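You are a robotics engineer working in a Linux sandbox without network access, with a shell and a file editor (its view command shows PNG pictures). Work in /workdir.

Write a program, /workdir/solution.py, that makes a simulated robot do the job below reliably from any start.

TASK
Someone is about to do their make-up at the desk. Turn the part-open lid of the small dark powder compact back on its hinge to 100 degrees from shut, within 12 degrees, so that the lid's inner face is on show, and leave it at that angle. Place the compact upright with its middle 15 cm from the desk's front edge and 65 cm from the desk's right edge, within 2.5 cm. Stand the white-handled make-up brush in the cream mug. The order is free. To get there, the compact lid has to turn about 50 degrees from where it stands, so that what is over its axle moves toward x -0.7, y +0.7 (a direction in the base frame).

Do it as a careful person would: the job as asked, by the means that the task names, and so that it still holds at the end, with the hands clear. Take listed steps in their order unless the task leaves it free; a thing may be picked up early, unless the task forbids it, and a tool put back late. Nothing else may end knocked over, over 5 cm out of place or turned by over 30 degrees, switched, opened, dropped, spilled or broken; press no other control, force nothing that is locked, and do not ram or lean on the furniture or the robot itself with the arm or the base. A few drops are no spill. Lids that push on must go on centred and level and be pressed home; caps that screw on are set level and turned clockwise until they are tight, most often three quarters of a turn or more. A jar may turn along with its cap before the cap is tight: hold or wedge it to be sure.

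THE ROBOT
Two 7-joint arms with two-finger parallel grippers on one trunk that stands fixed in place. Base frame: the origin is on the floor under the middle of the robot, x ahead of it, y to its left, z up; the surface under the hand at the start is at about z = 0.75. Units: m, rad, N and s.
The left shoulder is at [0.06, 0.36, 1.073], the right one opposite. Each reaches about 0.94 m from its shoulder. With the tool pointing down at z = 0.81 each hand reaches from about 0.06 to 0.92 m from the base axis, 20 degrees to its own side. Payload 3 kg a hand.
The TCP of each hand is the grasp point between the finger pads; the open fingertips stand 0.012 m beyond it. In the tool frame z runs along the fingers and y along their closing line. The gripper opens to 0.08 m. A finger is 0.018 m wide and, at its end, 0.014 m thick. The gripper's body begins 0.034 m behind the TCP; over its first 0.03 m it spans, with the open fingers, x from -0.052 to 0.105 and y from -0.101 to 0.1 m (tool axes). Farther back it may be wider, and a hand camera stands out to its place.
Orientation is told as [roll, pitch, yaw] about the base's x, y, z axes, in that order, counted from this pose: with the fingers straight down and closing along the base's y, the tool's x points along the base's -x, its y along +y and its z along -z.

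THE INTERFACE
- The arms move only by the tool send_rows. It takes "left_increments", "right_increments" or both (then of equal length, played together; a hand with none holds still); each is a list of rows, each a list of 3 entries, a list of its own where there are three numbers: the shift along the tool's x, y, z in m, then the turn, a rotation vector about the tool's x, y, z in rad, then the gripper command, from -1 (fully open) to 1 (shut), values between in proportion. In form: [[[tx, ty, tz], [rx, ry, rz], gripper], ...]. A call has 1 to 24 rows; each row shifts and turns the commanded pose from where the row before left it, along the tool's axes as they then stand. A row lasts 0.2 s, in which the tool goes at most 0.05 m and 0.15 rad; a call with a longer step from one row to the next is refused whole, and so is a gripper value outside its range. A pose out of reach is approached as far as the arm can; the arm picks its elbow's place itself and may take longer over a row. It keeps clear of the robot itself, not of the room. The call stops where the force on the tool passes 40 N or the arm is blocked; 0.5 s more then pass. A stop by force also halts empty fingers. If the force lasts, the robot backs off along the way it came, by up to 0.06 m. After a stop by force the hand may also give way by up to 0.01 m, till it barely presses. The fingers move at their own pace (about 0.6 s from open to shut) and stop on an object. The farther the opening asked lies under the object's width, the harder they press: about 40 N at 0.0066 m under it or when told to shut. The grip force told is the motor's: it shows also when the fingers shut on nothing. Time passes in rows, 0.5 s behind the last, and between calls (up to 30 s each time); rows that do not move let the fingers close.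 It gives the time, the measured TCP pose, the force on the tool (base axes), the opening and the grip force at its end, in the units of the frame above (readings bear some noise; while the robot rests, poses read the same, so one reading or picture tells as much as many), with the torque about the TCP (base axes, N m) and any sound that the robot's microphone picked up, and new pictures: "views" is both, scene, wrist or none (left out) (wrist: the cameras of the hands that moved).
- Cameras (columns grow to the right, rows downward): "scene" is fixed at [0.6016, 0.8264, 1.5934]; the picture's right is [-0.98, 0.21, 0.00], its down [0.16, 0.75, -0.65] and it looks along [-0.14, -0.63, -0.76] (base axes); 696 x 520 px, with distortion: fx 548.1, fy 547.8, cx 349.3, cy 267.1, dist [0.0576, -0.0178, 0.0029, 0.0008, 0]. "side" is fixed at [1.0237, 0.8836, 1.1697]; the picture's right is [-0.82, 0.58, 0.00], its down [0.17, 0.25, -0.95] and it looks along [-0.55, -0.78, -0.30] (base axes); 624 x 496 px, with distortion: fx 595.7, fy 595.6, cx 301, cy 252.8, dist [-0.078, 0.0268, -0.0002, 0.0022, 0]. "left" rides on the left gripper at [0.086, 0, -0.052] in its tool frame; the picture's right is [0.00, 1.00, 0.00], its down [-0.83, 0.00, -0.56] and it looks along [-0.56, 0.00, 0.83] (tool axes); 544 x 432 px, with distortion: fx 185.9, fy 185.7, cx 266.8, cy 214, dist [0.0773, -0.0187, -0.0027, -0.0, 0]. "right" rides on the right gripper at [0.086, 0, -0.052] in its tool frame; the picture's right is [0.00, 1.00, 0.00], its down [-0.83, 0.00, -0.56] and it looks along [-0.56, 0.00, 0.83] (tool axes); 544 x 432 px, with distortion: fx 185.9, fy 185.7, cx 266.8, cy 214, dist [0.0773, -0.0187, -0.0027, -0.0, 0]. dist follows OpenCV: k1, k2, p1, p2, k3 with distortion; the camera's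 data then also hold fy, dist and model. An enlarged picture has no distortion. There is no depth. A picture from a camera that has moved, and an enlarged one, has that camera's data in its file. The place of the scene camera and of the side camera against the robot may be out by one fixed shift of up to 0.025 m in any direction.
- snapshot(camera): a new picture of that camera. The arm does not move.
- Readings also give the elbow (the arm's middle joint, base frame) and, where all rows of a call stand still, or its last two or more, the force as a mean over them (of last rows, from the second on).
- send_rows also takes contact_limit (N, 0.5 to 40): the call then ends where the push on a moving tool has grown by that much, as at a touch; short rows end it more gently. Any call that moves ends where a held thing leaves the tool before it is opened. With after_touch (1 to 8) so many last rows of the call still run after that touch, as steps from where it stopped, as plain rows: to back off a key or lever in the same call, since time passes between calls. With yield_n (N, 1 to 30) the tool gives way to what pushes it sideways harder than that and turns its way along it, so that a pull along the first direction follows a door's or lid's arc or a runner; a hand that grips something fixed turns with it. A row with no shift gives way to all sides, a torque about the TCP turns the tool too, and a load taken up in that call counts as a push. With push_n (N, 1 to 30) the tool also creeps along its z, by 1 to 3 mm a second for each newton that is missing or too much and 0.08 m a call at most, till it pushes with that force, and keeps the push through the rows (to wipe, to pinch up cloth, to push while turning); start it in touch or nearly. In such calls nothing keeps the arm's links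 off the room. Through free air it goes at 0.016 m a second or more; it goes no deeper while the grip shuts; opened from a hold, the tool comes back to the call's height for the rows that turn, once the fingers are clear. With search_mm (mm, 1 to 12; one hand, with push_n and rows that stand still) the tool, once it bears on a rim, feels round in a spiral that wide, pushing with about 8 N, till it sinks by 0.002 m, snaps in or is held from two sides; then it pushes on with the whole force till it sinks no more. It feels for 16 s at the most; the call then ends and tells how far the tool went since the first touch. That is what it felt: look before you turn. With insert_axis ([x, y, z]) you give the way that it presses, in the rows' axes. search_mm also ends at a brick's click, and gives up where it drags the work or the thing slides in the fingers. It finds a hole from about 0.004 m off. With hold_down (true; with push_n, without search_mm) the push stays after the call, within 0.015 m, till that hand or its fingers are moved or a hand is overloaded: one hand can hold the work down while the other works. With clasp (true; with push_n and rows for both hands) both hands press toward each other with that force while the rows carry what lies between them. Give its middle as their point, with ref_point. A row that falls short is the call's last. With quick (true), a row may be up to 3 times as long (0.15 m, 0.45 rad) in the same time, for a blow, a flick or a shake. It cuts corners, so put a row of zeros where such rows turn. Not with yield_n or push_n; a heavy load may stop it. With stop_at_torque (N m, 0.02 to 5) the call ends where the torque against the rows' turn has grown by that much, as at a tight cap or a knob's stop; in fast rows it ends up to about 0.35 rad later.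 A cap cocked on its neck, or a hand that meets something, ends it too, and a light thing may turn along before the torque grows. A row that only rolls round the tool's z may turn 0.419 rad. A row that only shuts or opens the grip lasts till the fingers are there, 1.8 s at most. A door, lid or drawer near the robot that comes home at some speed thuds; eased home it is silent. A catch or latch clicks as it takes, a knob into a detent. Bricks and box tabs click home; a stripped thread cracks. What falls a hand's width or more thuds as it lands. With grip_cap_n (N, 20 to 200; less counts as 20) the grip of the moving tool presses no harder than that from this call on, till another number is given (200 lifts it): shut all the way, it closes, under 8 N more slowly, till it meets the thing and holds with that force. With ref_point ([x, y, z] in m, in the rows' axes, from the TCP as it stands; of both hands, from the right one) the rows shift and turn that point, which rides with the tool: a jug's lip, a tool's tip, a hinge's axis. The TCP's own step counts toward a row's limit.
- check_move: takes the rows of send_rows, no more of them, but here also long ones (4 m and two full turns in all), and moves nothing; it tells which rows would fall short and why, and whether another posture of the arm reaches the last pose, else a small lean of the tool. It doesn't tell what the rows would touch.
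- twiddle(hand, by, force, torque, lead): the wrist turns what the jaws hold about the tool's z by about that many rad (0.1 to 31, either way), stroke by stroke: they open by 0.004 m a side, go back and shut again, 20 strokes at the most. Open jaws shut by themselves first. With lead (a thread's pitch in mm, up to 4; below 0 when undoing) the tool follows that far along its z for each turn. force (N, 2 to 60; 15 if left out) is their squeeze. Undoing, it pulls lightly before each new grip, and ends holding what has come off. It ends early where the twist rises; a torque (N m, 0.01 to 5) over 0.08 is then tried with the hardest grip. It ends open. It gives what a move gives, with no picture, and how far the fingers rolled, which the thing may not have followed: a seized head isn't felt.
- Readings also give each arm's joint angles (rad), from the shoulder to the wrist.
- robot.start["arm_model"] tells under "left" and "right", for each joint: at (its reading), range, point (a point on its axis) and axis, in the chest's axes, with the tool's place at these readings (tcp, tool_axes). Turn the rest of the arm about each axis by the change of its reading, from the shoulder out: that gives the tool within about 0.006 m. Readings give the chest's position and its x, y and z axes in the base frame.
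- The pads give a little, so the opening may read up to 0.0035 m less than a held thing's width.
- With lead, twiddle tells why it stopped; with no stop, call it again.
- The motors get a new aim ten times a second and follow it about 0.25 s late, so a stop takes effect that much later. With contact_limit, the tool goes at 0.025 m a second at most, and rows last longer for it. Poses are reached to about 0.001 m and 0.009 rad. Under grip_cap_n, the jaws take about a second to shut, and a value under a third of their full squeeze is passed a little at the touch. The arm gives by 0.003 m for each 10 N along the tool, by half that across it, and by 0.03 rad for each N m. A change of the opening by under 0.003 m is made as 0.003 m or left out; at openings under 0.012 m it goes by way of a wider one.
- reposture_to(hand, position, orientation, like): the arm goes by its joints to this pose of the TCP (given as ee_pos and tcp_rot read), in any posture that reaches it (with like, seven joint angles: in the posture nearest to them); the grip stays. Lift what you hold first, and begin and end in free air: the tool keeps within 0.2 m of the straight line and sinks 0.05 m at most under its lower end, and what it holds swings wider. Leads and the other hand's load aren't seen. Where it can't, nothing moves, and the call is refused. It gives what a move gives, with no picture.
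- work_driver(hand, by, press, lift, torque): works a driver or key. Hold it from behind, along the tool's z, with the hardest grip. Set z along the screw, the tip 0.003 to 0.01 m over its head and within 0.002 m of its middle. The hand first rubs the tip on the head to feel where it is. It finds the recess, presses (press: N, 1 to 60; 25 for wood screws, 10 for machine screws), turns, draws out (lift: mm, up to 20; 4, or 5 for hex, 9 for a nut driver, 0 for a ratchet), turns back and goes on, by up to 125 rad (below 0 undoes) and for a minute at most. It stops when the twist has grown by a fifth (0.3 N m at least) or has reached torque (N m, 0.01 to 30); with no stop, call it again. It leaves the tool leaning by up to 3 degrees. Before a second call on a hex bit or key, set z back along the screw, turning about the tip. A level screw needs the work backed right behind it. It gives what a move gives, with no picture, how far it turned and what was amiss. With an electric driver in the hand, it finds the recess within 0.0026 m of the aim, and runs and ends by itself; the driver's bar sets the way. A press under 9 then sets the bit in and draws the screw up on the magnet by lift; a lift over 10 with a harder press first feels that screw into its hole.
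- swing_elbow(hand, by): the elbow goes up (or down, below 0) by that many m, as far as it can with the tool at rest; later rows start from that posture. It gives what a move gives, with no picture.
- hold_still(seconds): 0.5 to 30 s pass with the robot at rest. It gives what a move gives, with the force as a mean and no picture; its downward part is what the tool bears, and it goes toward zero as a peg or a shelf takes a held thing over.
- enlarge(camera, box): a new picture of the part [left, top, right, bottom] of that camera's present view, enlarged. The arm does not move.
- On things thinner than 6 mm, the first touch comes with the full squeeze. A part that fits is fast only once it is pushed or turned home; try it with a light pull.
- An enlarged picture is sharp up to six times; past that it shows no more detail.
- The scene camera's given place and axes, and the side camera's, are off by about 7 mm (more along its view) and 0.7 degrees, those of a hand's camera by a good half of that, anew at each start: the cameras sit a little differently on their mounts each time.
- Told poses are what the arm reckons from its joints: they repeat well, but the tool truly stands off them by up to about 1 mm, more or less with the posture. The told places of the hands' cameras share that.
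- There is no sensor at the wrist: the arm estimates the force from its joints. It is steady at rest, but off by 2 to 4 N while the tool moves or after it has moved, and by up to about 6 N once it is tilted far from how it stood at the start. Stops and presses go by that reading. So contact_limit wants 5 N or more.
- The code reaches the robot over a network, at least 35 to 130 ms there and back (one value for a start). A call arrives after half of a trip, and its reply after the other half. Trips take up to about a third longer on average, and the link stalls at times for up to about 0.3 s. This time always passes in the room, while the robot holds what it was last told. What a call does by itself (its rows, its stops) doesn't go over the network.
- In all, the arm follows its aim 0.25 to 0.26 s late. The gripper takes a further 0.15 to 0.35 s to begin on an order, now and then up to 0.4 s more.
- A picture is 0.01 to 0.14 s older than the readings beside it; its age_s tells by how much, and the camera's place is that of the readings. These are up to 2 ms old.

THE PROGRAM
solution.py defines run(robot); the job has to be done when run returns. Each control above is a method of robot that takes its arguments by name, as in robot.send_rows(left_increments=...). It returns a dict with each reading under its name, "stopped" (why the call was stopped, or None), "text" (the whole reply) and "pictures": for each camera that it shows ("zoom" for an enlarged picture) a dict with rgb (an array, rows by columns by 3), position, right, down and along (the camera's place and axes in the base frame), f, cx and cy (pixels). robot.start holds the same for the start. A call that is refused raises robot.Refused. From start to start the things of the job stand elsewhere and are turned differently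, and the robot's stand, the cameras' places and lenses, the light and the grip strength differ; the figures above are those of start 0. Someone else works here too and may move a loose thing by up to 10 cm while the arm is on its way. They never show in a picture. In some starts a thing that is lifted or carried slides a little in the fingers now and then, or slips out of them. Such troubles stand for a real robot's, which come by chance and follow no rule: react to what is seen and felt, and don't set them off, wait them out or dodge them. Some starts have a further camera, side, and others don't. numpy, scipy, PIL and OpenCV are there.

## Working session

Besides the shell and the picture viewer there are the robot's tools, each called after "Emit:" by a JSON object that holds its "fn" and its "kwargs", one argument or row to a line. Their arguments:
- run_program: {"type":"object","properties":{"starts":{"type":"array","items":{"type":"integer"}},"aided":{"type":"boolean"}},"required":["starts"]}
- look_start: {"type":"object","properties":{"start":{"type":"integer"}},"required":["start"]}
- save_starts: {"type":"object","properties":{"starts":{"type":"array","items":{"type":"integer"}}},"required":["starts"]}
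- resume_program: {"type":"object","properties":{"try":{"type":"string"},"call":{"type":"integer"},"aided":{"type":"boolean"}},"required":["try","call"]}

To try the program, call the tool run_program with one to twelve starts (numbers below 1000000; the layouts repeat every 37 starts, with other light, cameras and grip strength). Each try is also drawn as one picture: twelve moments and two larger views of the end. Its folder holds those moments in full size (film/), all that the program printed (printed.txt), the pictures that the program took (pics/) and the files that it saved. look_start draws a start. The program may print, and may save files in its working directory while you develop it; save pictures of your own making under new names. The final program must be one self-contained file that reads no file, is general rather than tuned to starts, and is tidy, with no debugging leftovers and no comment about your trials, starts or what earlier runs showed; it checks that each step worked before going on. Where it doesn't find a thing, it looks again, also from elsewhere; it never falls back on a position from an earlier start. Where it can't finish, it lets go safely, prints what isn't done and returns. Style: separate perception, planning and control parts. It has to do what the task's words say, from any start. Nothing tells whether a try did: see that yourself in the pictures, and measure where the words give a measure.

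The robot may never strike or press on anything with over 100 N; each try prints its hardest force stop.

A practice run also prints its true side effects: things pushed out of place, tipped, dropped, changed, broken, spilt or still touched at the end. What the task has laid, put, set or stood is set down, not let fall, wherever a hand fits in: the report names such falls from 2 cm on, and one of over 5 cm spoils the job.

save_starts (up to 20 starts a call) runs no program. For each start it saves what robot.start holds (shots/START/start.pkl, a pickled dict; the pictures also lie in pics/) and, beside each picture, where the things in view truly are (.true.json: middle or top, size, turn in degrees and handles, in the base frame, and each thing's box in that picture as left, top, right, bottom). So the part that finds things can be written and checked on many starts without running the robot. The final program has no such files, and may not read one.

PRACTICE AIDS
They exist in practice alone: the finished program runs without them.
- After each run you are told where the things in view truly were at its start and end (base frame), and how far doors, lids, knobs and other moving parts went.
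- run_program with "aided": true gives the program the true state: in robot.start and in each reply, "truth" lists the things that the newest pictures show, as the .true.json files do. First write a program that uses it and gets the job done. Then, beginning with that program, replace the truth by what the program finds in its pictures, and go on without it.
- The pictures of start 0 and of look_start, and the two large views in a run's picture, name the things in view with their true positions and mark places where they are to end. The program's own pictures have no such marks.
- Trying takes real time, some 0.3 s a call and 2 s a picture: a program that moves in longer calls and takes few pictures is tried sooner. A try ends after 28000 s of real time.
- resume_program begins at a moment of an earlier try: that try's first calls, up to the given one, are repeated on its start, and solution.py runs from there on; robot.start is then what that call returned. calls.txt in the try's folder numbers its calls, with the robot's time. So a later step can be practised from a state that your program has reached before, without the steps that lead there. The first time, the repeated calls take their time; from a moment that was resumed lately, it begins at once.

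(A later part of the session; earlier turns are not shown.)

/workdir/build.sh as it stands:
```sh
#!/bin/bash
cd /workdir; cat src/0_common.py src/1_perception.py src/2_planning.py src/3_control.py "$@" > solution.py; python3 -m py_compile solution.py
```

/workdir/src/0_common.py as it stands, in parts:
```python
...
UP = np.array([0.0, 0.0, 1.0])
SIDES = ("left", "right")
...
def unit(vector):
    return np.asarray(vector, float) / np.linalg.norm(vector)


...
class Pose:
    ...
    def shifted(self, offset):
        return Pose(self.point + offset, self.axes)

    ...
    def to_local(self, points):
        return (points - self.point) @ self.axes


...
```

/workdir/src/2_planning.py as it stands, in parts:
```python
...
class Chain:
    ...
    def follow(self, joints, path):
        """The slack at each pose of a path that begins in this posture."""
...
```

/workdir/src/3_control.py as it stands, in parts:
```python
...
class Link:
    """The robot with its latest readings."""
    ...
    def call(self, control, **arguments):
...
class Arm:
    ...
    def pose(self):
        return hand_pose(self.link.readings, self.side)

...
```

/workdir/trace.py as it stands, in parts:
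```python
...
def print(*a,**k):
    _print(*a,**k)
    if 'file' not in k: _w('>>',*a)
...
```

Emit:
{"fn": "run_program", "kwargs": {
  "starts": [124,125,126,127,128,129,130,131,132,133,134,135]
}}

```text
start 124: the program ran to its end; ended at 149 s after 108 calls; force stops 0; side effects: none; picture: runs/031_start124/film.png
truly, at the start (base frame, m): compact lid middle [0.714, -0.264, 0.791], turned to 49.9 degrees (shut 0.0, open 115.0); powder compact middle [0.702, -0.258, 0.757], turned -115.0 degrees; desk front top [0.62, -0.07, 0.75], turned -90.0 degrees; makeup brush middle [0.546, -0.021, 0.766], turned -74.0 degrees; mug middle [0.698, 0.334, 0.797], turned 34.0 degrees; bedside cabinet middle [1.148, -0.868, 0.25], turned -90.0 degrees; right desk drawer middle [0.69, -0.353, 0.649], slid to 0.0 (shut 0.0, open 0.35)
truly, at the end (base frame, m): compact lid middle [0.677, -0.062, 0.794], turned to 100.0 degrees (shut 0.0, open 115.0); powder compact middle [0.642, -0.044, 0.757], turned -117.0 degrees; desk front top [0.62, -0.07, 0.75], turned -90.0 degrees; makeup brush middle [0.695, 0.328, 0.834], turned 21.0 degrees; mug middle [0.698, 0.334, 0.797], turned 34.0 degrees; bedside cabinet middle [1.148, -0.868, 0.25], turned -90.0 degrees; pocket tissue pack middle [0.868, 0.352, 0.761], turned 10.0 degrees; left desk drawer middle [0.69, 0.296, 0.649], slid to 0.0 (shut 0.0, open 0.35); right desk drawer middle [0.69, -0.353, 0.649], slid to 0.0 (shut 0.0, open 0.35); tissue middle [0.908, 0.179, 0.754], its own corners [[0.86, 0.279, 0.75], [0.829, 0.093, 0.754], [0.888, 0.162, 0.761], [0.997, 0.254, 0.751]], 85% lying open
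truly, parts that move: compact lid turns from 0 (shut) to 115 (open) degrees: 49.9 at the start, 49.6 to 100 on the way, 100 at the end; right desk drawer slides from 0 (shut) to 350 (open) mm: 0 at the start, 0 to 0 on the way, 0 at the end; left desk drawer slides from 0 (shut) to 350 (open) mm: 0 at the start, 0 to 0 on the way, 0 at the end; hand soap pump slides from 0 (shut) to 13 (open) mm: -0 at the start, -0 to -0 on the way, -0 at the end; sprayer button slides from 0 (shut) to 4 (open) mm: -0 at the start, -0 to -0 on the way, -0 at the end
stand_brush: done
turn_lid: done
carry_compact: done
The job is done.

start 125: the program ran to its end; ended at 241 s after 163 calls; force stops 0; side effects: none; picture: runs/031_start125/film.png
truly, at the start (base frame, m): compact lid middle [0.753, -0.046, 0.791], turned to 49.9 degrees (shut 0.0, open 115.0); powder compact middle [0.739, -0.046, 0.757], turned -88.0 degrees; desk front top [0.62, -0.12, 0.75], turned -90.0 degrees; makeup brush middle [0.719, -0.19, 0.766], turned 83.0 degrees; mug middle [0.746, 0.184, 0.797], turned -73.0 degrees; bedside cabinet middle [1.148, -0.918, 0.25], turned -90.0 degrees
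truly, at the end (base frame, m): compact lid middle [0.666, -0.072, 0.795], turned to 95.6 degrees (shut 0.0, open 115.0); powder compact middle [0.636, -0.095, 0.757], turned -53.0 degrees; desk front top [0.62, -0.12, 0.75], turned -90.0 degrees; makeup brush middle [0.753, 0.204, 0.834], turned 2.0 degrees; mug middle [0.746, 0.184, 0.797], turned -73.0 degrees; bedside cabinet middle [1.148, -0.918, 0.25], turned -90.0 degrees; pocket tissue pack middle [0.868, 0.302, 0.761], turned 10.0 degrees; left desk drawer middle [0.69, 0.246, 0.649], slid to 0.0 (shut 0.0, open 0.35); right desk drawer middle [0.69, -0.403, 0.649], slid to 0.0 (shut 0.0, open 0.35); sponge middle [0.58, 0.59, 0.766]
truly, parts that move: compact lid turns from 0 (shut) to 115 (open) degrees: 49.9 at the start, 49.2 to 95.8 on the way, 95.6 at the end; left desk drawer slides from 0 (shut) to 350 (open) mm: 0 at the start, 0 to 0 on the way, 0 at the end; right desk drawer slides from 0 (shut) to 350 (open) mm: 0 at the start, 0 to 0 on the way, 0 at the end; laptop lid turns from 0 (shut) to 135 (open) degrees: -0 at the start, -0 to -0 on the way, -0 at the end
stand_brush: there is no grasp on the brush
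shift_brush: done
stand_brush: done
turn_lid: done
carry_compact: the compact is not where it was
carry_compact: done
The job is done.

start 126: the program ran to its end; ended at 174 s after 112 calls; force stops 0; side effects: none; picture: runs/031_start126/film.png
truly, at the start (base frame, m): compact lid middle [0.778, -0.111, 0.791], turned to 49.9 degrees (shut 0.0, open 115.0); powder compact middle [0.79, -0.105, 0.757], turned 117.0 degrees; desk front top [0.67, -0.07, 0.75], turned -90.0 degrees; makeup brush middle [0.743, 0.095, 0.766], turned -157.0 degrees; mug middle [0.604, 0.347, 0.797], turned -102.0 degrees
truly, at the end (base frame, m): compact lid middle [0.653, -0.067, 0.794], turned to 103.2 degrees (shut 0.0, open 115.0); powder compact middle [0.69, -0.048, 0.757], turned 118.0 degrees; desk front top [0.67, -0.07, 0.75], turned -90.0 degrees; makeup brush middle [0.619, 0.371, 0.834], turned 26.0 degrees; mug middle [0.604, 0.347, 0.797], turned -102.0 degrees; bedside cabinet middle [1.198, -0.868, 0.25], turned -90.0 degrees; pocket tissue pack middle [0.918, 0.352, 0.761], turned 10.0 degrees; left desk drawer middle [0.74, 0.296, 0.649], slid to 0.0 (shut 0.0, open 0.35); right desk drawer middle [0.74, -0.353, 0.649], slid to 0.0 (shut 0.0, open 0.35); tissue middle [0.958, 0.18, 0.754], its own corners [[0.91, 0.279, 0.75], [0.879, 0.093, 0.754], [0.938, 0.162, 0.761], [1.047, 0.254, 0.751]], 85% lying open
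truly, parts that move: compact lid turns from 0 (shut) to 115 (open) degrees: 49.9 at the start, 49.8 to 103.2 on the way, 103.2 at the end; right desk drawer slides from 0 (shut) to 350 (open) mm: 0 at the start, 0 to 0 on the way, 0 at the end; left desk drawer slides from 0 (shut) to 350 (open) mm: 0 at the start, 0 to 0 on the way, 0 at the end; sprayer button slides from 0 (shut) to 4 (open) mm: -0 at the start, -0 to -0 on the way, -0 at the end
stand_brush: done
turn_lid: done
carry_compact: there is no grasp on the compact
draw_compact: done
The job is done.

start 127: the program ran to its end; ended at 204 s after 131 calls; force stops 0; side effects: none; picture: runs/031_start127/film.png
truly, at the start (base frame, m): compact lid middle [0.677, -0.328, 0.791], turned to 49.9 degrees (shut 0.0, open 115.0); powder compact middle [0.691, -0.331, 0.757], turned 78.0 degrees; desk front top [0.62, -0.12, 0.75], turned -90.0 degrees; makeup brush middle [0.612, -0.026, 0.766], turned -1.0 degrees; mug middle [0.677, 0.301, 0.797], turned 128.0 degrees; bedside cabinet middle [1.148, -0.918, 0.25], turned -90.0 degrees
truly, at the end (base frame, m): compact lid middle [0.599, -0.096, 0.794], turned to 99.9 degrees (shut 0.0, open 115.0); powder compact middle [0.638, -0.104, 0.757], turned 77.0 degrees; desk front top [0.62, -0.12, 0.75], turned -90.0 degrees; makeup brush middle [0.699, 0.293, 0.834], turned 23.0 degrees; mug middle [0.677, 0.301, 0.797], turned 128.0 degrees; bedside cabinet middle [1.148, -0.918, 0.25], turned -90.0 degrees; pocket tissue pack middle [0.868, 0.302, 0.761], turned 10.0 degrees; left desk drawer middle [0.69, 0.246, 0.649], slid to 0.0 (shut 0.0, open 0.35); right desk drawer middle [0.69, -0.403, 0.649], slid to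 0.0 (shut 0.0, open 0.35); sponge middle [0.58, 0.59, 0.766]
truly, parts that move: compact lid turns from 0 (shut) to 115 (open) degrees: 49.9 at the start, 49.9 to 99.9 on the way, 99.9 at the end; left desk drawer slides from 0 (shut) to 350 (open) mm: 0 at the start, 0 to 0 on the way, 0 at the end; right desk drawer slides from 0 (shut) to 350 (open) mm: 0 at the start, 0 to 0 on the way, 0 at the end; hand soap pump slides from 0 (shut) to 13 (open) mm: -0 at the start, -0 to -0 on the way, -0 at the end; sprayer button slides from 0 (shut) to 4 (open) mm: -0 at the start, -0 to -0 on the way, -0 at the end
stand_brush: done
turn_lid: done
carry_compact: the compact is not where it was
carry_compact: done
The job is done.

start 128: the program ran to its end; ended at 151 s after 108 calls; force stops 0; side effects: none; picture: runs/031_start128/film.png
truly, at the start (base frame, m): compact lid middle [0.754, -0.002, 0.791], turned to 49.9 degrees (shut 0.0, open 115.0); powder compact middle [0.751, 0.012, 0.757], turned -169.0 degrees; desk front top [0.67, -0.07, 0.75], turned -90.0 degrees; makeup brush middle [0.709, 0.118, 0.766], turned 177.0 degrees; mug middle [0.759, 0.236, 0.797], turned -55.0 degrees; bedside cabinet middle [1.198, -0.868, 0.25], turned -90.0 degrees; pocket tissue pack middle [0.918, 0.352, 0.761], turned 10.0 degrees; left desk drawer middle [0.74, 0.296, 0.649], slid to 0.0 (shut 0.0, open 0.35)
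truly, at the end (base frame, m): compact lid middle [0.698, -0.089, 0.794], turned to 99.9 degrees (shut 0.0, open 115.0); powder compact middle [0.689, -0.05, 0.757], turned -168.0 degrees; desk front top [0.67, -0.07, 0.75], turned -90.0 degrees; makeup brush middle [0.762, 0.249, 0.834], turned 0.0 degrees; mug middle [0.759, 0.236, 0.797], turned -55.0 degrees; bedside cabinet middle [1.198, -0.868, 0.25], turned -90.0 degrees; pocket tissue pack middle [0.918, 0.352, 0.761], turned 10.0 degrees; left desk drawer middle [0.74, 0.296, 0.649], slid to 0.0 (shut 0.0, open 0.35); right desk drawer middle [0.74, -0.353, 0.649], slid to 0.0 (shut 0.0, open 0.35); tissue middle [0.958, 0.18, 0.754], its own corners [[0.91, 0.279, 0.75], [0.879, 0.093, 0.754], [0.938, 0.162, 0.761], [1.047, 0.254, 0.751]], 85% lying open
truly, parts that move: compact lid turns from 0 (shut) to 115 (open) degrees: 49.9 at the start, 49.9 to 99.9 on the way, 99.9 at the end; left desk drawer slides from 0 (shut) to 350 (open) mm: 0 at the start, 0 to 0 on the way, 0 at the end; right desk drawer slides from 0 (shut) to 350 (open) mm: 0 at the start, 0 to 0 on the way, 0 at the end; laptop lid turns from 0 (shut) to 135 (open) degrees: -0 at the start, -0 to -0 on the way, -0 at the end
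stand_brush: done
turn_lid: done
carry_compact: done
The job is done.

start 129: the program ran to its end; ended at 292 s after 204 calls; force stops 0; side effects: none; picture: runs/031_start129/film.png
truly, at the start (base frame, m): compact lid middle [0.72, -0.236, 0.791], turned to 49.9 degrees (shut 0.0, open 115.0); powder compact middle [0.708, -0.243, 0.757], turned -58.0 degrees; desk front top [0.62, -0.02, 0.75], turned -90.0 degrees; makeup brush middle [0.73, 0.006, 0.766], turned -79.0 degrees; mug middle [0.563, 0.281, 0.797], turned 50.0 degrees; bedside cabinet middle [1.148, -0.818, 0.25], turned -90.0 degrees
truly, at the end (base frame, m): compact lid middle [0.675, 0.018, 0.794], turned to 102.5 degrees (shut 0.0, open 115.0); powder compact middle [0.635, 0.006, 0.757], turned -74.0 degrees; desk front top [0.62, -0.02, 0.75], turned -90.0 degrees; makeup brush middle [0.564, 0.264, 0.834], turned 6.0 degrees; mug middle [0.563, 0.281, 0.797], turned 50.0 degrees; bedside cabinet middle [1.148, -0.818, 0.25], turned -90.0 degrees; pocket tissue pack middle [0.868, 0.402, 0.761], turned 10.0 degrees; right desk drawer middle [0.69, -0.303, 0.649], slid to 0.0 (shut 0.0, open 0.35); tissue middle [0.908, 0.23, 0.754], its own corners [[0.86, 0.329, 0.75], [0.829, 0.143, 0.754], [0.888, 0.212, 0.761], [0.997, 0.304, 0.751]], 85% lying open; left desk drawer middle [0.69, 0.346, 0.649], slid to 0.0 (shut 0.0, open 0.35)
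truly, parts that move: compact lid turns from 0 (shut) to 115 (open) degrees: 49.9 at the start, 49.7 to 102.5 on the way, 102.5 at the end; left desk drawer slides from 0 (shut) to 350 (open) mm: 0 at the start, 0 to 0 on the way, 0 at the end; right desk drawer slides from 0 (shut) to 350 (open) mm: 0 at the start, 0 to 0 on the way, 0 at the end; laptop lid turns from 0 (shut) to 135 (open) degrees: -0 at the start, -0 to -0 on the way, -0 at the end; sprayer button slides from 0 (shut) to 4 (open) mm: -0 at the start, -0 to -0 on the way, -0 at the end
stand_brush: done
turn_lid: the compact is not where it was
turn_lid: done
carry_compact: the compact did not get to its place
carry_compact: the compact did not get to its place
carry_compact: the compact did not get to its place
carry_compact: done
The job is done.

start 130: the program ran to its end; ended at 149 s after 103 calls; force stops 0; side effects: none; picture: runs/031_start130/film.png
truly, at the start (base frame, m): compact lid middle [0.64, 0.042, 0.791], turned to 49.9 degrees (shut 0.0, open 115.0); powder compact middle [0.632, 0.031, 0.757], turned -36.0 degrees; desk front top [0.57, -0.07, 0.75], turned -90.0 degrees; makeup brush middle [0.544, 0.201, 0.766], turned -98.0 degrees; mug middle [0.601, 0.348, 0.797], turned 3.0 degrees; bedside cabinet middle [1.098, -0.868, 0.25], turned -90.0 degrees; pocket tissue pack middle [0.818, 0.352, 0.761], turned 10.0 degrees
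truly, at the end (base frame, m): compact lid middle [0.612, -0.022, 0.794], turned to 99.9 degrees (shut 0.0, open 115.0); powder compact middle [0.589, -0.055, 0.757], turned -34.0 degrees; desk front top [0.57, -0.07, 0.75], turned -90.0 degrees; makeup brush middle [0.589, 0.358, 0.834], turned 50.0 degrees; mug middle [0.601, 0.348, 0.797], turned 3.0 degrees; bedside cabinet middle [1.098, -0.868, 0.25], turned -90.0 degrees; pocket tissue pack middle [0.818, 0.352, 0.761], turned 10.0 degrees; left desk drawer middle [0.64, 0.296, 0.649], slid to 0.0 (shut 0.0, open 0.35); right desk drawer middle [0.64, -0.353, 0.649], slid to 0.0 (shut 0.0, open 0.35); tissue middle [0.858, 0.179, 0.754], its own corners [[0.81, 0.279, 0.75], [0.779, 0.093, 0.754], [0.838, 0.162, 0.761], [0.947, 0.254, 0.751]], 85% lying open
truly, parts that move: compact lid turns from 0 (shut) to 115 (open) degrees: 49.9 at the start, 49.5 to 99.9 on the way, 99.9 at the end; right desk drawer slides from 0 (shut) to 350 (open) mm: 0 at the start, 0 to 0 on the way, 0 at the end; hand soap pump slides from 0 (shut) to 13 (open) mm: -0 at the start, -0 to -0 on the way, -0 at the end; left desk drawer slides from 0 (shut) to 350 (open) mm: 0 at the start, 0 to 0 on the way, 0 at the end; laptop lid turns from 0 (shut) to 135 (open) degrees: -0 at the start, -0 to -0 on the way, -0 at the end
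stand_brush: done
turn_lid: done
carry_compact: done
The job is done.

start 131: the program ran to its end; ended at 151 s after 108 calls; force stops 0; side effects: none; picture: runs/031_start131/film.png
truly, at the start (base frame, m): compact lid middle [0.715, -0.25, 0.791], turned to 49.9 degrees (shut 0.0, open 115.0); powder compact middle [0.701, -0.248, 0.757], turned -99.0 degrees; desk front top [0.67, -0.07, 0.75], turned -90.0 degrees; makeup brush middle [0.774, -0.001, 0.766], turned 75.0 degrees; mug middle [0.696, 0.301, 0.797], turned 155.0 degrees; bedside cabinet middle [1.198, -0.868, 0.25], turned -90.0 degrees; right desk drawer middle [0.74, -0.353, 0.649], slid to 0.0 (shut 0.0, open 0.35)
truly, at the end (base frame, m): compact lid middle [0.727, -0.059, 0.794], turned to 101.6 degrees (shut 0.0, open 115.0); powder compact middle [0.686, -0.053, 0.757], turned -99.0 degrees; desk front top [0.67, -0.07, 0.75], turned -90.0 degrees; makeup brush middle [0.724, 0.298, 0.834], turned 26.0 degrees; mug middle [0.696, 0.301, 0.797], turned 155.0 degrees; bedside cabinet middle [1.198, -0.868, 0.25], turned -90.0 degrees; pocket tissue pack middle [0.918, 0.352, 0.761], turned 10.0 degrees; right desk drawer middle [0.74, -0.353, 0.649], slid to 0.0 (shut 0.0, open 0.35); left desk drawer middle [0.74, 0.296, 0.649], slid to 0.0 (shut 0.0, open 0.35); tissue middle [0.958, 0.179, 0.754], its own corners [[0.91, 0.279, 0.75], [0.879, 0.093, 0.754], [0.938, 0.162, 0.761], [1.047, 0.254, 0.751]], 85% lying open
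truly, parts that move: compact lid turns from 0 (shut) to 115 (open) degrees: 49.9 at the start, 49.8 to 101.6 on the way, 101.6 at the end; right desk drawer slides from 0 (shut) to 350 (open) mm: 0 at the start, 0 to 0 on the way, 0 at the end; left desk drawer slides from 0 (shut) to 350 (open) mm: 0 at the start, 0 to 0 on the way, 0 at the end; laptop lid turns from 0 (shut) to 135 (open) degrees: -0 at the start, -0 to -0 on the way, -0 at the end; sprayer button slides from 0 (shut) to 4 (open) mm: -0 at the start, -0 to -0 on the way, -0 at the end
stand_brush: done
turn_lid: done
carry_compact: done
The job is done.

start 132: the program ran to its end; ended at 238 s after 165 calls; force stops 0; side effects: none; picture: runs/031_start132/film.png
truly, at the start (base frame, m): compact lid middle [0.626, -0.134, 0.791], turned to 49.9 degrees (shut 0.0, open 115.0); powder compact middle [0.632, -0.146, 0.757], turned 26.0 degrees; desk front top [0.57, -0.07, 0.75], turned -90.0 degrees; makeup brush middle [0.486, 0.033, 0.766], turned 76.0 degrees; mug middle [0.511, 0.207, 0.797], turned 85.0 degrees; bedside cabinet middle [1.098, -0.868, 0.25], turned -90.0 degrees
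truly, at the end (base frame, m): compact lid middle [0.572, -0.007, 0.794], turned to 99.9 degrees (shut 0.0, open 115.0); powder compact middle [0.588, -0.044, 0.757], turned 24.0 degrees; desk front top [0.57, -0.07, 0.75], turned -90.0 degrees; makeup brush middle [0.521, 0.183, 0.834], turned -13.0 degrees; mug middle [0.511, 0.207, 0.797], turned 85.0 degrees; bedside cabinet middle [1.098, -0.868, 0.25], turned -90.0 degrees; pocket tissue pack middle [0.818, 0.352, 0.761], turned 10.0 degrees; right desk drawer middle [0.64, -0.353, 0.649], slid to 0.0 (shut 0.0, open 0.35); left desk drawer middle [0.64, 0.296, 0.649], slid to 0.0 (shut 0.0, open 0.35); tissue middle [0.858, 0.18, 0.754], its own corners [[0.81, 0.279, 0.75], [0.779, 0.093, 0.754], [0.838, 0.162, 0.761], [0.947, 0.254, 0.751]], 85% lying open
truly, parts that move: compact lid turns from 0 (shut) to 115 (open) degrees: 49.9 at the start, 49.6 to 99.9 on the way, 99.9 at the end; left desk drawer slides from 0 (shut) to 350 (open) mm: 0 at the start, 0 to 0 on the way, 0 at the end; right desk drawer slides from 0 (shut) to 350 (open) mm: 0 at the start, 0 to 0 on the way, 0 at the end; hand soap pump slides from 0 (shut) to 13 (open) mm: -0 at the start, -0 to -0 on the way, -0 at the end
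stand_brush: there is no grasp on the brush
shift_brush: done
stand_brush: done
turn_lid: done
carry_compact: the compact did not get to its place
carry_compact: done
The job is done.

start 133: the program ran to its end; ended at 154 s after 111 calls; force stops 0; side effects: none; picture: runs/031_start133/film.png
truly, at the start (base frame, m): compact lid middle [0.761, -0.033, 0.791], turned to 49.9 degrees (shut 0.0, open 115.0); powder compact middle [0.756, -0.02, 0.757], turned -158.0 degrees; desk front top [0.67, -0.07, 0.75], turned -90.0 degrees; makeup brush middle [0.682, 0.191, 0.766], turned -21.0 degrees; mug middle [0.751, 0.319, 0.797], turned -97.0 degrees; bedside cabinet middle [1.198, -0.868, 0.25], turned -90.0 degrees
truly, at the end (base frame, m): compact lid middle [0.704, -0.085, 0.795], turned to 99.6 degrees (shut 0.0, open 115.0); powder compact middle [0.689, -0.048, 0.757], turned -158.0 degrees; desk front top [0.67, -0.07, 0.75], turned -90.0 degrees; makeup brush middle [0.763, 0.346, 0.834], turned 27.0 degrees; mug middle [0.751, 0.319, 0.797], turned -97.0 degrees; bedside cabinet middle [1.198, -0.868, 0.25], turned -90.0 degrees; pocket tissue pack middle [0.918, 0.352, 0.761], turned 10.0 degrees; right desk drawer middle [0.74, -0.353, 0.649], slid to 0.0 (shut 0.0, open 0.35); left desk drawer middle [0.74, 0.296, 0.649], slid to 0.0 (shut 0.0, open 0.35); tissue middle [0.958, 0.179, 0.754], its own corners [[0.91, 0.279, 0.75], [0.879, 0.093, 0.754], [0.938, 0.162, 0.761], [1.047, 0.254, 0.751]], 85% lying open
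truly, parts that move: compact lid turns from 0 (shut) to 115 (open) degrees: 49.9 at the start, 49.9 to 99.6 on the way, 99.6 at the end; right desk drawer slides from 0 (shut) to 350 (open) mm: 0 at the start, 0 to 0 on the way, 0 at the end; left desk drawer slides from 0 (shut) to 350 (open) mm: 0 at the start, 0 to 0 on the way, 0 at the end; laptop lid turns from 0 (shut) to 135 (open) degrees: -0 at the start, -0 to -0 on the way, -0 at the end
stand_brush: done
turn_lid: done
carry_compact: done
The job is done.

start 134: the program ran to its end; ended at 158 s after 108 calls; force stops 0; side effects: none; picture: runs/031_start134/film.png
truly, at the start (base frame, m): compact lid middle [0.727, -0.107, 0.791], turned to 49.9 degrees (shut 0.0, open 115.0); powder compact middle [0.721, -0.094, 0.757], turned -154.0 degrees; desk front top [0.62, -0.07, 0.75], turned -90.0 degrees; makeup brush middle [0.639, 0.174, 0.766], turned 118.0 degrees; mug middle [0.633, 0.378, 0.797], turned 128.0 degrees; bedside cabinet middle [1.148, -0.868, 0.25], turned -90.0 degrees
truly, at the end (base frame, m): compact lid middle [0.66, -0.087, 0.795], turned to 97.1 degrees (shut 0.0, open 115.0); powder compact middle [0.643, -0.053, 0.757], turned -153.0 degrees; desk front top [0.62, -0.07, 0.75], turned -90.0 degrees; makeup brush middle [0.655, 0.369, 0.834], turned 25.0 degrees; mug middle [0.633, 0.378, 0.797], turned 128.0 degrees; bedside cabinet middle [1.148, -0.868, 0.25], turned -90.0 degrees; pocket tissue pack middle [0.868, 0.352, 0.761], turned 10.0 degrees; left desk drawer middle [0.69, 0.296, 0.649], slid to 0.0 (shut 0.0, open 0.35); right desk drawer middle [0.69, -0.353, 0.649], slid to 0.0 (shut 0.0, open 0.35); tissue middle [0.908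, 0.179, 0.754], its own corners [[0.86, 0.279, 0.75], [0.829, 0.093, 0.754], [0.888, 0.162, 0.761], [0.997, 0.254, 0.751]], 85% lying open
truly, parts that move: compact lid turns from 0 (shut) to 115 (open) degrees: 49.9 at the start, 49.8 to 97.1 on the way, 97.1 at the end; right desk drawer slides from 0 (shut) to 350 (open) mm: 0 at the start, 0 to 0 on the way, 0 at the end; left desk drawer slides from 0 (shut) to 350 (open) mm: 0 at the start, 0 to 0 on the way, 0 at the end; sprayer button slides from 0 (shut) to 4 (open) mm: -0 at the start, -0 to -0 on the way, -0 at the end; laptop lid turns from 0 (shut) to 135 (open) degrees: -0 at the start, -0 to -0 on the way, -0 at the end
stand_brush: done
turn_lid: done
carry_compact: done
The job is done.

start 135: the program ran to its end; ended at 166 s after 111 calls; force stops 0; side effects: none; picture: runs/031_start135/film.png
truly, at the start (base frame, m): compact lid middle [0.67, -0.056, 0.791], turned to 49.9 degrees (shut 0.0, open 115.0); powder compact middle [0.682, -0.048, 0.757], turned 122.0 degrees; desk front top [0.57, -0.02, 0.75], turned -90.0 degrees; makeup brush middle [0.577, 0.104, 0.766], turned 173.0 degrees; mug middle [0.475, 0.242, 0.797], turned -86.0 degrees; bedside cabinet middle [1.098, -0.818, 0.25], turned -90.0 degrees; pocket tissue pack middle [0.818, 0.402, 0.761], turned 10.0 degrees; pointed cap middle [0.976, -0.365, 0.841], turned -90.0 degrees; left desk drawer middle [0.64, 0.346, 0.649], slid to 0.0 (shut 0.0, open 0.35); right desk drawer middle [0.64, -0.303, 0.649], slid to 0.0 (shut 0.0, open 0.35); hand soap pump middle [0.976, -0.486, 0.937], slid to -0.0 (shut 0.0, open 0.013)
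truly, at the end (base frame, m): compact lid middle [0.553, -0.024, 0.795], turned to 99.1 degrees (shut 0.0, open 115.0); powder compact middle [0.586, -0.002, 0.757], turned 123.0 degrees; desk front top [0.57, -0.02, 0.75], turned -90.0 degrees; makeup brush middle [0.48, 0.271, 0.834], turned 68.0 degrees; mug middle [0.475, 0.242, 0.797], turned -86.0 degrees; bedside cabinet middle [1.098, -0.818, 0.25], turned -90.0 degrees; pocket tissue pack middle [0.818, 0.402, 0.761], turned 10.0 degrees; right desk drawer middle [0.64, -0.303, 0.649], slid to 0.0 (shut 0.0, open 0.35); tissue middle [0.858, 0.229, 0.754], its own corners [[0.81, 0.329, 0.75], [0.779, 0.143, 0.754], [0.838, 0.212, 0.761], [0.947, 0.304, 0.751]], 85% lying open; left desk drawer middle [0.64, 0.346, 0.649], slid to 0.0 (shut 0.0, open 0.35)
truly, parts that move: compact lid turns from 0 (shut) to 115 (open) degrees: 49.9 at the start, 49.7 to 99.2 on the way, 99.1 at the end; left desk drawer slides from 0 (shut) to 350 (open) mm: 0 at the start, 0 to 0 on the way, 0 at the end; right desk drawer slides from 0 (shut) to 350 (open) mm: 0 at the start, 0 to 0 on the way, 0 at the end; hand soap pump slides from 0 (shut) to 13 (open) mm: -0 at the start, -0 to -0 on the way, -0 at the end; laptop lid turns from 0 (shut) to 135 (open) degrees: -0 at the start, -0 to -0 on the way, -0 at the end
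stand_brush: done
turn_lid: done
carry_compact: done
The job is done.
```

```bash
cd /workdir && cp solution.py good_v2.py && ls runs/031_start129 && sed -n 100,204p runs/031_start129/calls.txt | cut -c1-260
```

```text
calls.txt
film
film.png
pics
printed.txt
solution.py
100 142.0 s check_move
101 147.2 s send_rows
102 147.5 s check_move
103 150.2 s send_rows
104 150.3 s enlarge
105 151.1 s snapshot
106 151.5 s check_move
107 153.3 s send_rows
108 153.4 s snapshot
109 157.0 s send_rows
110 157.2 s snapshot
111 159.1 s send_rows
112 160.2 s hold_still
113 162.3 s send_rows
114 164.0 s send_rows
115 165.4 s send_rows
116 165.7 s check_move
117 169.6 s send_rows
118 169.8 s check_move
119 175.0 s send_rows
120 175.2 s snapshot
121 175.3 s snapshot
122 175.5 s enlarge
123 175.9 s enlarge
124 176.5 s enlarge
125 177.6 s check_move
126 182.8 s send_rows
127 183.2 s check_move
128 185.8 s send_rows
129 186.0 s enlarge
130 186.7 s snapshot
131 187.1 s check_move
132 189.0 s send_rows
133 189.1 s snapshot
134 192.4 s send_rows
135 192.6 s snapshot
136 194.7 s send_rows
137 195.8 s hold_still
138 198.7 s send_rows
139 200.3 s send_rows
140 201.8 s send_rows
141 202.0 s check_move
142 205.6 s send_rows
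143 205.9 s check_move
144 211.1 s send_rows
145 211.2 s snapshot
146 211.4 s snapshot
147 211.5 s enlarge
148 211.9 s enlarge
149 212.5 s enlarge
150 214.8 s enlarge
151 217.4 s enlarge
152 218.7 s check_move
153 223.9 s send_rows
154 224.2 s check_move
155 227.0 s send_rows
156 227.2 s enlarge
157 228.3 s snapshot
158 229.0 s check_move
159 230.9 s send_rows
160 231.0 s snapshot
161 234.6 s send_rows
162 234.7 s snapshot
163 236.5 s send_rows
164 237.6 s hold_still
165 239.2 s send_rows
166 240.5 s hold_still
167 242.1 s send_rows
168 243.6 s send_rows
169 243.8 s check_move
170 247.4 s send_rows
171 247.6 s check_move
172 252.9 s send_rows
173 253.0 s snapshot
174 253.2 s snapshot
175 253.3 s enlarge
176 253.6 s enlarge
177 254.1 s enlarge
178 255.3 s check_move
179 260.6 s send_rows
180 260.9 s check_move
181 263.8 s send_rows
182 264.0 s enlarge
183 264.8 s snapshot
184 265.2 s check_move
185 267.1 s send_rows
186 267.2 s snapshot
187 270.6 s send_rows
188 270.7 s snapshot
189 272.5 s send_rows
190 273.6 s hold_still
191 275.0 s send_rows
192 276.3 s send_rows
193 278.0 s send_rows
194 279.1 s hold_still
195 280.7 s send_rows
196 281.1 s check_move
197 284.9 s send_rows
198 285.2 s check_move
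199 290.5 s send_rows
200 290.6 s snapshot
201 290.8 s snapshot
202 290.9 s enlarge
203 291.3 s enlarge
204 292.0 s enlarge
```

View /workdir/runs/031_start129/film.png

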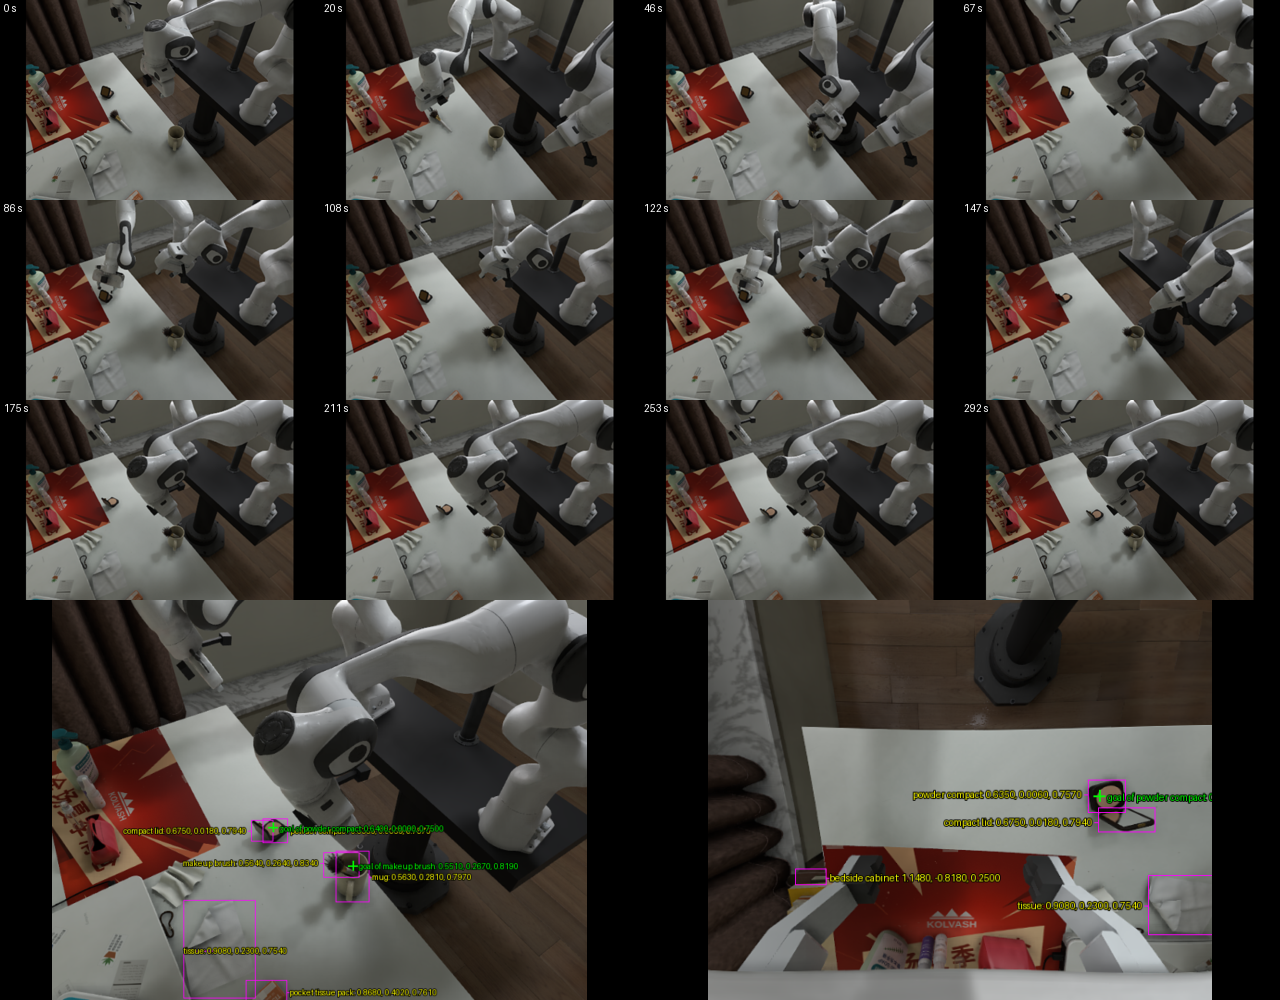

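```bash
cd /workdir && cat > solution.py <<'EOF'
def run(robot):
    s = robot.start
    print("stopped:", s.get("stopped"))
    print(s["text"][:900])
EOF
```

```text
(no output)
```

Emit:
{"fn": "resume_program", "kwargs": {
  "try": "031_start129",
  "call": 113
}}

```text
start 129: the program ran to its end; ended at 162 s after 0 calls; force stops 0; side effects: compact is still touched; picture: runs/032_start129/film.png
truly, at the start (base frame, m): compact lid middle [0.72, -0.236, 0.791], turned to 49.9 degrees (shut 0.0, open 115.0); powder compact middle [0.708, -0.243, 0.757], turned -58.0 degrees; desk front top [0.62, -0.02, 0.75], turned -90.0 degrees; makeup brush middle [0.73, 0.006, 0.766], turned -79.0 degrees; mug middle [0.563, 0.281, 0.797], turned 50.0 degrees; bedside cabinet middle [1.148, -0.818, 0.25], turned -90.0 degrees
truly, at the end (base frame, m): compact lid middle [0.75, -0.145, 0.794], turned to 100.8 degrees (shut 0.0, open 115.0); powder compact middle [0.713, -0.161, 0.757], turned -66.0 degrees; desk front top [0.62, -0.02, 0.75], turned -90.0 degrees; makeup brush middle [0.564, 0.264, 0.834], turned 6.0 degrees; mug middle [0.563, 0.281, 0.797], turned 50.0 degrees; bedside cabinet middle [1.148, -0.818, 0.25], turned -90.0 degrees; right desk drawer middle [0.69, -0.303, 0.649], slid to 0.0 (shut 0.0, open 0.35); crumpled tissue middle [0.922, 0.019, 0.757], its own corners [[0.855, 0.032, 0.76], [0.908, -0.045, 0.758], [0.988, -0.001, 0.756], [0.953, 0.086, 0.755]], 74% lying open; leather pouch middle [1.053, -0.202, 0.789]; USB plug middle [1.066, -0.054, 0.758], turned 82.0 degrees; hair tie middle [0.985, 0.115, 0.752]; saline bottle middle [1.027, -0.365, 0.787], turned -90.0 degrees; pointed cap middle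 [1.027, -0.365, 0.841], turned -90.0 degrees; cooling lotion bottle middle [1.033, -0.399, 0.788], turned -82.0 degrees; round cap middle [1.033, -0.399, 0.829], turned -82.0 degrees; tissue middle [0.908, 0.23, 0.754], its own corners [[0.86, 0.329, 0.75], [0.829, 0.143, 0.754], [0.888, 0.212, 0.761], [0.997, 0.304, 0.751]], 85% lying open
truly, parts that move: compact lid turns from 0 (shut) to 115 (open) degrees: 49.9 at the start, 49.7 to 100.8 on the way, 100.8 at the end; left desk drawer slides from 0 (shut) to 350 (open) mm: 0 at the start, 0 to 0 on the way, 0 at the end; right desk drawer slides from 0 (shut) to 350 (open) mm: 0 at the start, 0 to 0 on the way, 0 at the end; laptop lid turns from 0 (shut) to 135 (open) degrees: -0 at the start, -0 to -0 on the way, -0 at the end; sprayer button slides from 0 (shut) to 4 (open) mm: -0 at the start, -0 to -0 on the way, -0 at the end
stopped: stopped in row 7 (right hand): the held thing left the tool; the commanded pose is now the measured one
clock: 162.3
left_ee_pos: [0.5103, 0.3521, 1.087]
left_tcp_rot: [0.426, -0.277, -1.691]
left_force: [-1.0, -0.9, 0.7]
left_moment: [0.02, -0.18, -0.01]
left_finger_gap: 0.08
left_gripper_force: 0.0
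left_joint angles: [0.393, -0.525, -0.438, 2.649, 0.185, 0.586, -1.803]
left_elbow: [-0.013, 0.4282, 1.384]
right_ee_pos: [0.694, -0.1464, 0.7784]
right_tcp_rot: [-0.005, -0.391, 0.452]
right_force: [-0.1, 0.0, -0.6]
right_moment: [-0.06, 0.02, -0.18]
right_finger_gap: 0.0
right_gripper_force: 16.6
right_joint angles: [0.143, 0.75, 0.141, 1.96, -0.305, 0.054, 0.079]
right_elbow: [0.331, -0.3091, 1.2482]
right joints allow a turn about the tool's z of: [3.142, -4.363]
chest position: [-0.0, 0.0001, 1.0731]
chest axes: [[1.0, 0.0001, 0.0], [-0.0001, 1.0, 0.0], [0.0, 0.0, 1.0]]
stopped in row 7 (right hand): the held thing left the tool; the commanded pose is now the measured one
```

Emit:
{"fn": "resume_program", "kwargs": {
  "try": "031_start129",
  "call": 138
}}

```text
start 129: the program ran to its end; ended at 198 s after 0 calls; force stops 0; side effects: none; picture: runs/033_start129/film.png
truly, at the start (base frame, m): compact lid middle [0.72, -0.236, 0.791], turned to 49.9 degrees (shut 0.0, open 115.0); powder compact middle [0.708, -0.243, 0.757], turned -58.0 degrees; desk front top [0.62, -0.02, 0.75], turned -90.0 degrees; makeup brush middle [0.73, 0.006, 0.766], turned -79.0 degrees; mug middle [0.563, 0.281, 0.797], turned 50.0 degrees; bedside cabinet middle [1.148, -0.818, 0.25], turned -90.0 degrees
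truly, at the end (base frame, m): compact lid middle [0.738, -0.116, 0.794], turned to 102.3 degrees (shut 0.0, open 115.0); powder compact middle [0.7, -0.131, 0.757], turned -69.0 degrees; desk front top [0.62, -0.02, 0.75], turned -90.0 degrees; makeup brush middle [0.564, 0.264, 0.834], turned 6.0 degrees; mug middle [0.563, 0.281, 0.797], turned 50.0 degrees; bedside cabinet middle [1.148, -0.818, 0.25], turned -90.0 degrees; right desk drawer middle [0.69, -0.303, 0.649], slid to 0.0 (shut 0.0, open 0.35); crumpled tissue middle [0.922, 0.019, 0.757], its own corners [[0.855, 0.032, 0.76], [0.908, -0.045, 0.758], [0.988, -0.001, 0.756], [0.953, 0.086, 0.755]], 74% lying open; hair tie middle [0.985, 0.115, 0.752]; leather pouch middle [1.053, -0.202, 0.789]; USB plug middle [1.066, -0.054, 0.758], turned 82.0 degrees; tissue middle [0.908, 0.23, 0.754], its own corners [[0.86, 0.329, 0.75], [0.829, 0.143, 0.754], [0.888, 0.212, 0.761], [0.997, 0.304, 0.751]], 85% lying open; saline bottle middle [1.027, -0.365, 0.787], turned -90.0 degrees; pointed cap middle [1.027, -0.365, 0.841], turned -90.0 degrees
truly, parts that move: compact lid turns from 0 (shut) to 115 (open) degrees: 49.9 at the start, 49.9 to 102.3 on the way, 102.3 at the end; right desk drawer slides from 0 (shut) to 350 (open) mm: 0 at the start, 0 to 0 on the way, 0 at the end; left desk drawer slides from 0 (shut) to 350 (open) mm: 0 at the start, 0 to 0 on the way, 0 at the end; sprayer button slides from 0 (shut) to 4 (open) mm: -0 at the start, -0 to -0 on the way, -0 at the end
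stopped: stopped in row 6 (right hand): the held thing left the tool; the commanded pose is now the measured one
clock: 197.6
left_ee_pos: [0.5096, 0.3522, 1.0876]
left_tcp_rot: [0.423, -0.274, -1.695]
left_force: [-1.5, -0.5, 0.7]
left_moment: [0.02, -0.25, -0.01]
left_finger_gap: 0.08
left_gripper_force: 0.0
left_joint angles: [0.375, -0.524, -0.422, 2.648, 0.194, 0.597, -1.812]
left_elbow: [-0.014, 0.4262, 1.384]
right_ee_pos: [0.6801, -0.1069, 0.7783]
right_tcp_rot: [-0.002, -0.38, 0.417]
right_force: [-1.3, -0.5, -0.7]
right_moment: [0.03, -0.13, -0.07]
right_finger_gap: 0.0115
right_gripper_force: 0.2
right_joint angles: [0.243, 0.749, 0.101, 1.948, -0.389, 0.075, 0.271]
right_elbow: [0.325, -0.2861, 1.2492]
right joints allow a turn about the tool's z of: [2.967, -4.363]
chest position: [0.0001, -0.0001, 1.0731]
chest axes: [[1.0, 0.0, -0.0001], [0.0, 1.0, 0.0001], [0.0001, -0.0001, 1.0]]
stopped in row 6 (right hand): the held thing left the tool; the commanded pose is now the measured one
```

Emit:
{"fn": "resume_program", "kwargs": {
  "try": "031_start129",
  "call": 165
}}

```text
start 129: the program ran to its end; ended at 238 s after 0 calls; force stops 0; side effects: compact is still touched; picture: runs/034_start129/film.png
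truly, at the start (base frame, m): compact lid middle [0.72, -0.236, 0.791], turned to 49.9 degrees (shut 0.0, open 115.0); powder compact middle [0.708, -0.243, 0.757], turned -58.0 degrees; desk front top [0.62, -0.02, 0.75], turned -90.0 degrees; makeup brush middle [0.73, 0.006, 0.766], turned -79.0 degrees; mug middle [0.563, 0.281, 0.797], turned 50.0 degrees; bedside cabinet middle [1.148, -0.818, 0.25], turned -90.0 degrees
truly, at the end (base frame, m): compact lid middle [0.715, -0.055, 0.806], turned to 102.3 degrees (shut 0.0, open 115.0); powder compact middle [0.677, -0.072, 0.769], turned -65.0 degrees; desk front top [0.62, -0.02, 0.75], turned -90.0 degrees; makeup brush middle [0.564, 0.264, 0.834], turned 6.0 degrees; mug middle [0.563, 0.281, 0.797], turned 50.0 degrees; bedside cabinet middle [1.148, -0.818, 0.25], turned -90.0 degrees; right desk drawer middle [0.69, -0.303, 0.649], slid to 0.0 (shut 0.0, open 0.35); crumpled tissue middle [0.922, 0.019, 0.757], its own corners [[0.855, 0.032, 0.76], [0.908, -0.045, 0.758], [0.988, -0.001, 0.756], [0.953, 0.086, 0.755]], 74% lying open; hair tie middle [0.985, 0.115, 0.752]; tissue middle [0.908, 0.23, 0.754], its own corners [[0.86, 0.329, 0.75], [0.829, 0.143, 0.754], [0.888, 0.212, 0.761], [0.997, 0.304, 0.751]], 85% lying open; USB plug middle [1.066, -0.054, 0.758], turned 82.0 degrees; leather pouch middle [1.053, -0.202, 0.789]; left desk drawer middle [0.69, 0.346, 0.649], slid to 0.0 (shut 0.0, open 0.35)
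truly, parts that move: compact lid turns from 0 (shut) to 115 (open) degrees: 49.9 at the start, 49.9 to 102.3 on the way, 102.3 at the end; right desk drawer slides from 0 (shut) to 350 (open) mm: 0 at the start, 0 to 0 on the way, 0 at the end; hand soap pump slides from 0 (shut) to 13 (open) mm: -0 at the start, -0 to -0 on the way, -0 at the end; left desk drawer slides from 0 (shut) to 350 (open) mm: 0 at the start, 0 to 0 on the way, 0 at the end; sprayer button slides from 0 (shut) to 4 (open) mm: -0 at the start, -0 to -0 on the way, -0 at the end
stopped: None
clock: 238.4
left_ee_pos: [0.509, 0.3519, 1.0881]
left_tcp_rot: [0.421, -0.276, -1.691]
left_force: [-1.4, -1.1, 1.8]
left_moment: [0.07, -0.21, -0.05]
left_finger_gap: 0.08
left_gripper_force: 0.0
left_joint angles: [0.365, -0.524, -0.41, 2.648, 0.202, 0.6, -1.813]
left_elbow: [-0.015, 0.4242, 1.385]
right_ee_pos: [0.667, -0.0772, 0.7778]
right_tcp_rot: [-0.002, -0.384, 0.405]
right_force: [0.0, 0.3, -1.2]
right_moment: [-0.12, 0.07, -0.11]
right_finger_gap: 0.0617
right_gripper_force: 21.6
right_joint angles: [0.346, 0.745, 0.049, 1.951, -0.37, 0.066, 0.333]
right_elbow: [0.317, -0.2631, 1.2492]
right joints allow a turn about the tool's z of: [2.793, -4.538]
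chest position: [-0.0, -0.0, 1.0731]
chest axes: [[1.0, 0.0, 0.0], [0.0, 1.0, 0.0], [0.0, 0.0, 1.0]]
```

```bash
cd /workdir && ./build.sh && cmp solution.py good_v2.py && echo restored
```

```text
restored
```

```bash
cd /workdir && cat > step.py <<'EOF'

def run(robot):
    link=Link(robot)
    class A(Arm):
        def __init__(s,link,side): s.link,s.side,s.aimed_gap=link,side,0.0
    side=min(SIDES,key=lambda s:robot.start[f'{s}_ee_pos'][2]); arm=A(link,side)
    def shot(tag):
        r=link.call('snapshot',camera=side)
        T={t['name']:t for t in r['truth']}; c=T['powder compact']; R=link.readings
        print(tag,'t',R['clock'],'gap',arm.gap,'grip',R[f'{side}_gripper_force'],'F',np.round(R[f'{side}_force'],1),'in tool mm',np.round(1000*arm.pose.to_local(np.array(c['centre'])),1),'z',c['centre'][2],'yaw',c['yaw'],'tilt',c['tilt'],R.get('stopped'))
    shot('start')
    arm.follow([arm.pose.shifted(0.012*UP)]); shot('lift')
    d=unit([-.3,1,0])
    for i in range(8):
        arm.follow([arm.pose.shifted(0.015*k*d) for k in (1,2)]); shot(i)
        if not arm.holds: break
EOF
./build.sh step.py
```

```text
(no output)
```

Emit:
{"fn": "resume_program", "kwargs": {
  "try": "031_start129",
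  "call": 112,
  "aided": true
}}

```text
start 129: the program ran to its end; ended at 165 s after 8 calls; force stops 0; side effects: none; picture: runs/035_start129/film.png
truly, at the start (base frame, m): compact lid middle [0.72, -0.236, 0.791], turned to 49.9 degrees (shut 0.0, open 115.0); powder compact middle [0.708, -0.243, 0.757], turned -58.0 degrees; desk front top [0.62, -0.02, 0.75], turned -90.0 degrees; makeup brush middle [0.73, 0.006, 0.766], turned -79.0 degrees; mug middle [0.563, 0.281, 0.797], turned 50.0 degrees; bedside cabinet middle [1.148, -0.818, 0.25], turned -90.0 degrees
truly, at the end (base frame, m): compact lid middle [0.749, -0.127, 0.794], turned to 100.5 degrees (shut 0.0, open 115.0); powder compact middle [0.711, -0.141, 0.757], turned -71.0 degrees; desk front top [0.62, -0.02, 0.75], turned -90.0 degrees; makeup brush middle [0.564, 0.264, 0.834], turned 6.0 degrees; mug middle [0.563, 0.281, 0.797], turned 50.0 degrees; bedside cabinet middle [1.148, -0.818, 0.25], turned -90.0 degrees; right desk drawer middle [0.69, -0.303, 0.649], slid to 0.0 (shut 0.0, open 0.35); crumpled tissue middle [0.922, 0.019, 0.757], its own corners [[0.855, 0.032, 0.76], [0.908, -0.045, 0.758], [0.988, -0.001, 0.756], [0.953, 0.086, 0.755]], 74% lying open; leather pouch middle [1.053, -0.202, 0.789]; USB plug middle [1.066, -0.054, 0.758], turned 82.0 degrees; saline bottle middle [1.027, -0.365, 0.787], turned -90.0 degrees; pointed cap middle [1.027, -0.365, 0.841], turned -90.0 degrees; hair tie middle [0.985, 0.115, 0.752]; cooling lotion bottle middle [1.033, -0.399, 0.788], turned -82.0 degrees; round cap middle [1.033, -0.399, 0.829], turned -82.0 degrees; travel spray bottle middle [1.095, -0.315, 0.789], turned -80.0 degrees
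truly, parts that move: compact lid turns from 0 (shut) to 115 (open) degrees: 49.9 at the start, 49.7 to 100.5 on the way, 100.5 at the end; left desk drawer slides from 0 (shut) to 350 (open) mm: 0 at the start, 0 to 0 on the way, 0 at the end; right desk drawer slides from 0 (shut) to 350 (open) mm: 0 at the start, 0 to 0 on the way, 0 at the end; laptop lid turns from 0 (shut) to 135 (open) degrees: -0 at the start, -0 to -0 on the way, -0 at the end; sprayer button slides from 0 (shut) to 4 (open) mm: -0 at the start, -0 to -0 on the way, -0 at the end
start t 160.2 gap 0.0615 grip 21.0 F [-1.2  1.3 -0.7] in tool mm [-4.4 -0.1 11. ] z 0.757 yaw -64.0 tilt 0 None
lift t 161.4 gap 0.0615 grip 21.3 F [-0.8 -0.2 -0.3] in tool mm [-4.7  0.1 10.8] z 0.769 yaw -64.0 tilt 0 None
0 t 162.7 gap 0.0615 grip 20.8 F [-1.1  0.  -0.6] in tool mm [-4.2  0.1 10.7] z 0.769 yaw -64.0 tilt 0 None
1 t 165.3 gap 0.0 grip 16.2 F [-0.7  0.   0.6] in tool mm [-3.4 18.3 24.3] z 0.757 yaw -71.0 tilt 0 None
```

```bash
cd /workdir && ./build.sh && cmp solution.py good_v2.py && echo restored
```

```text
restored
```

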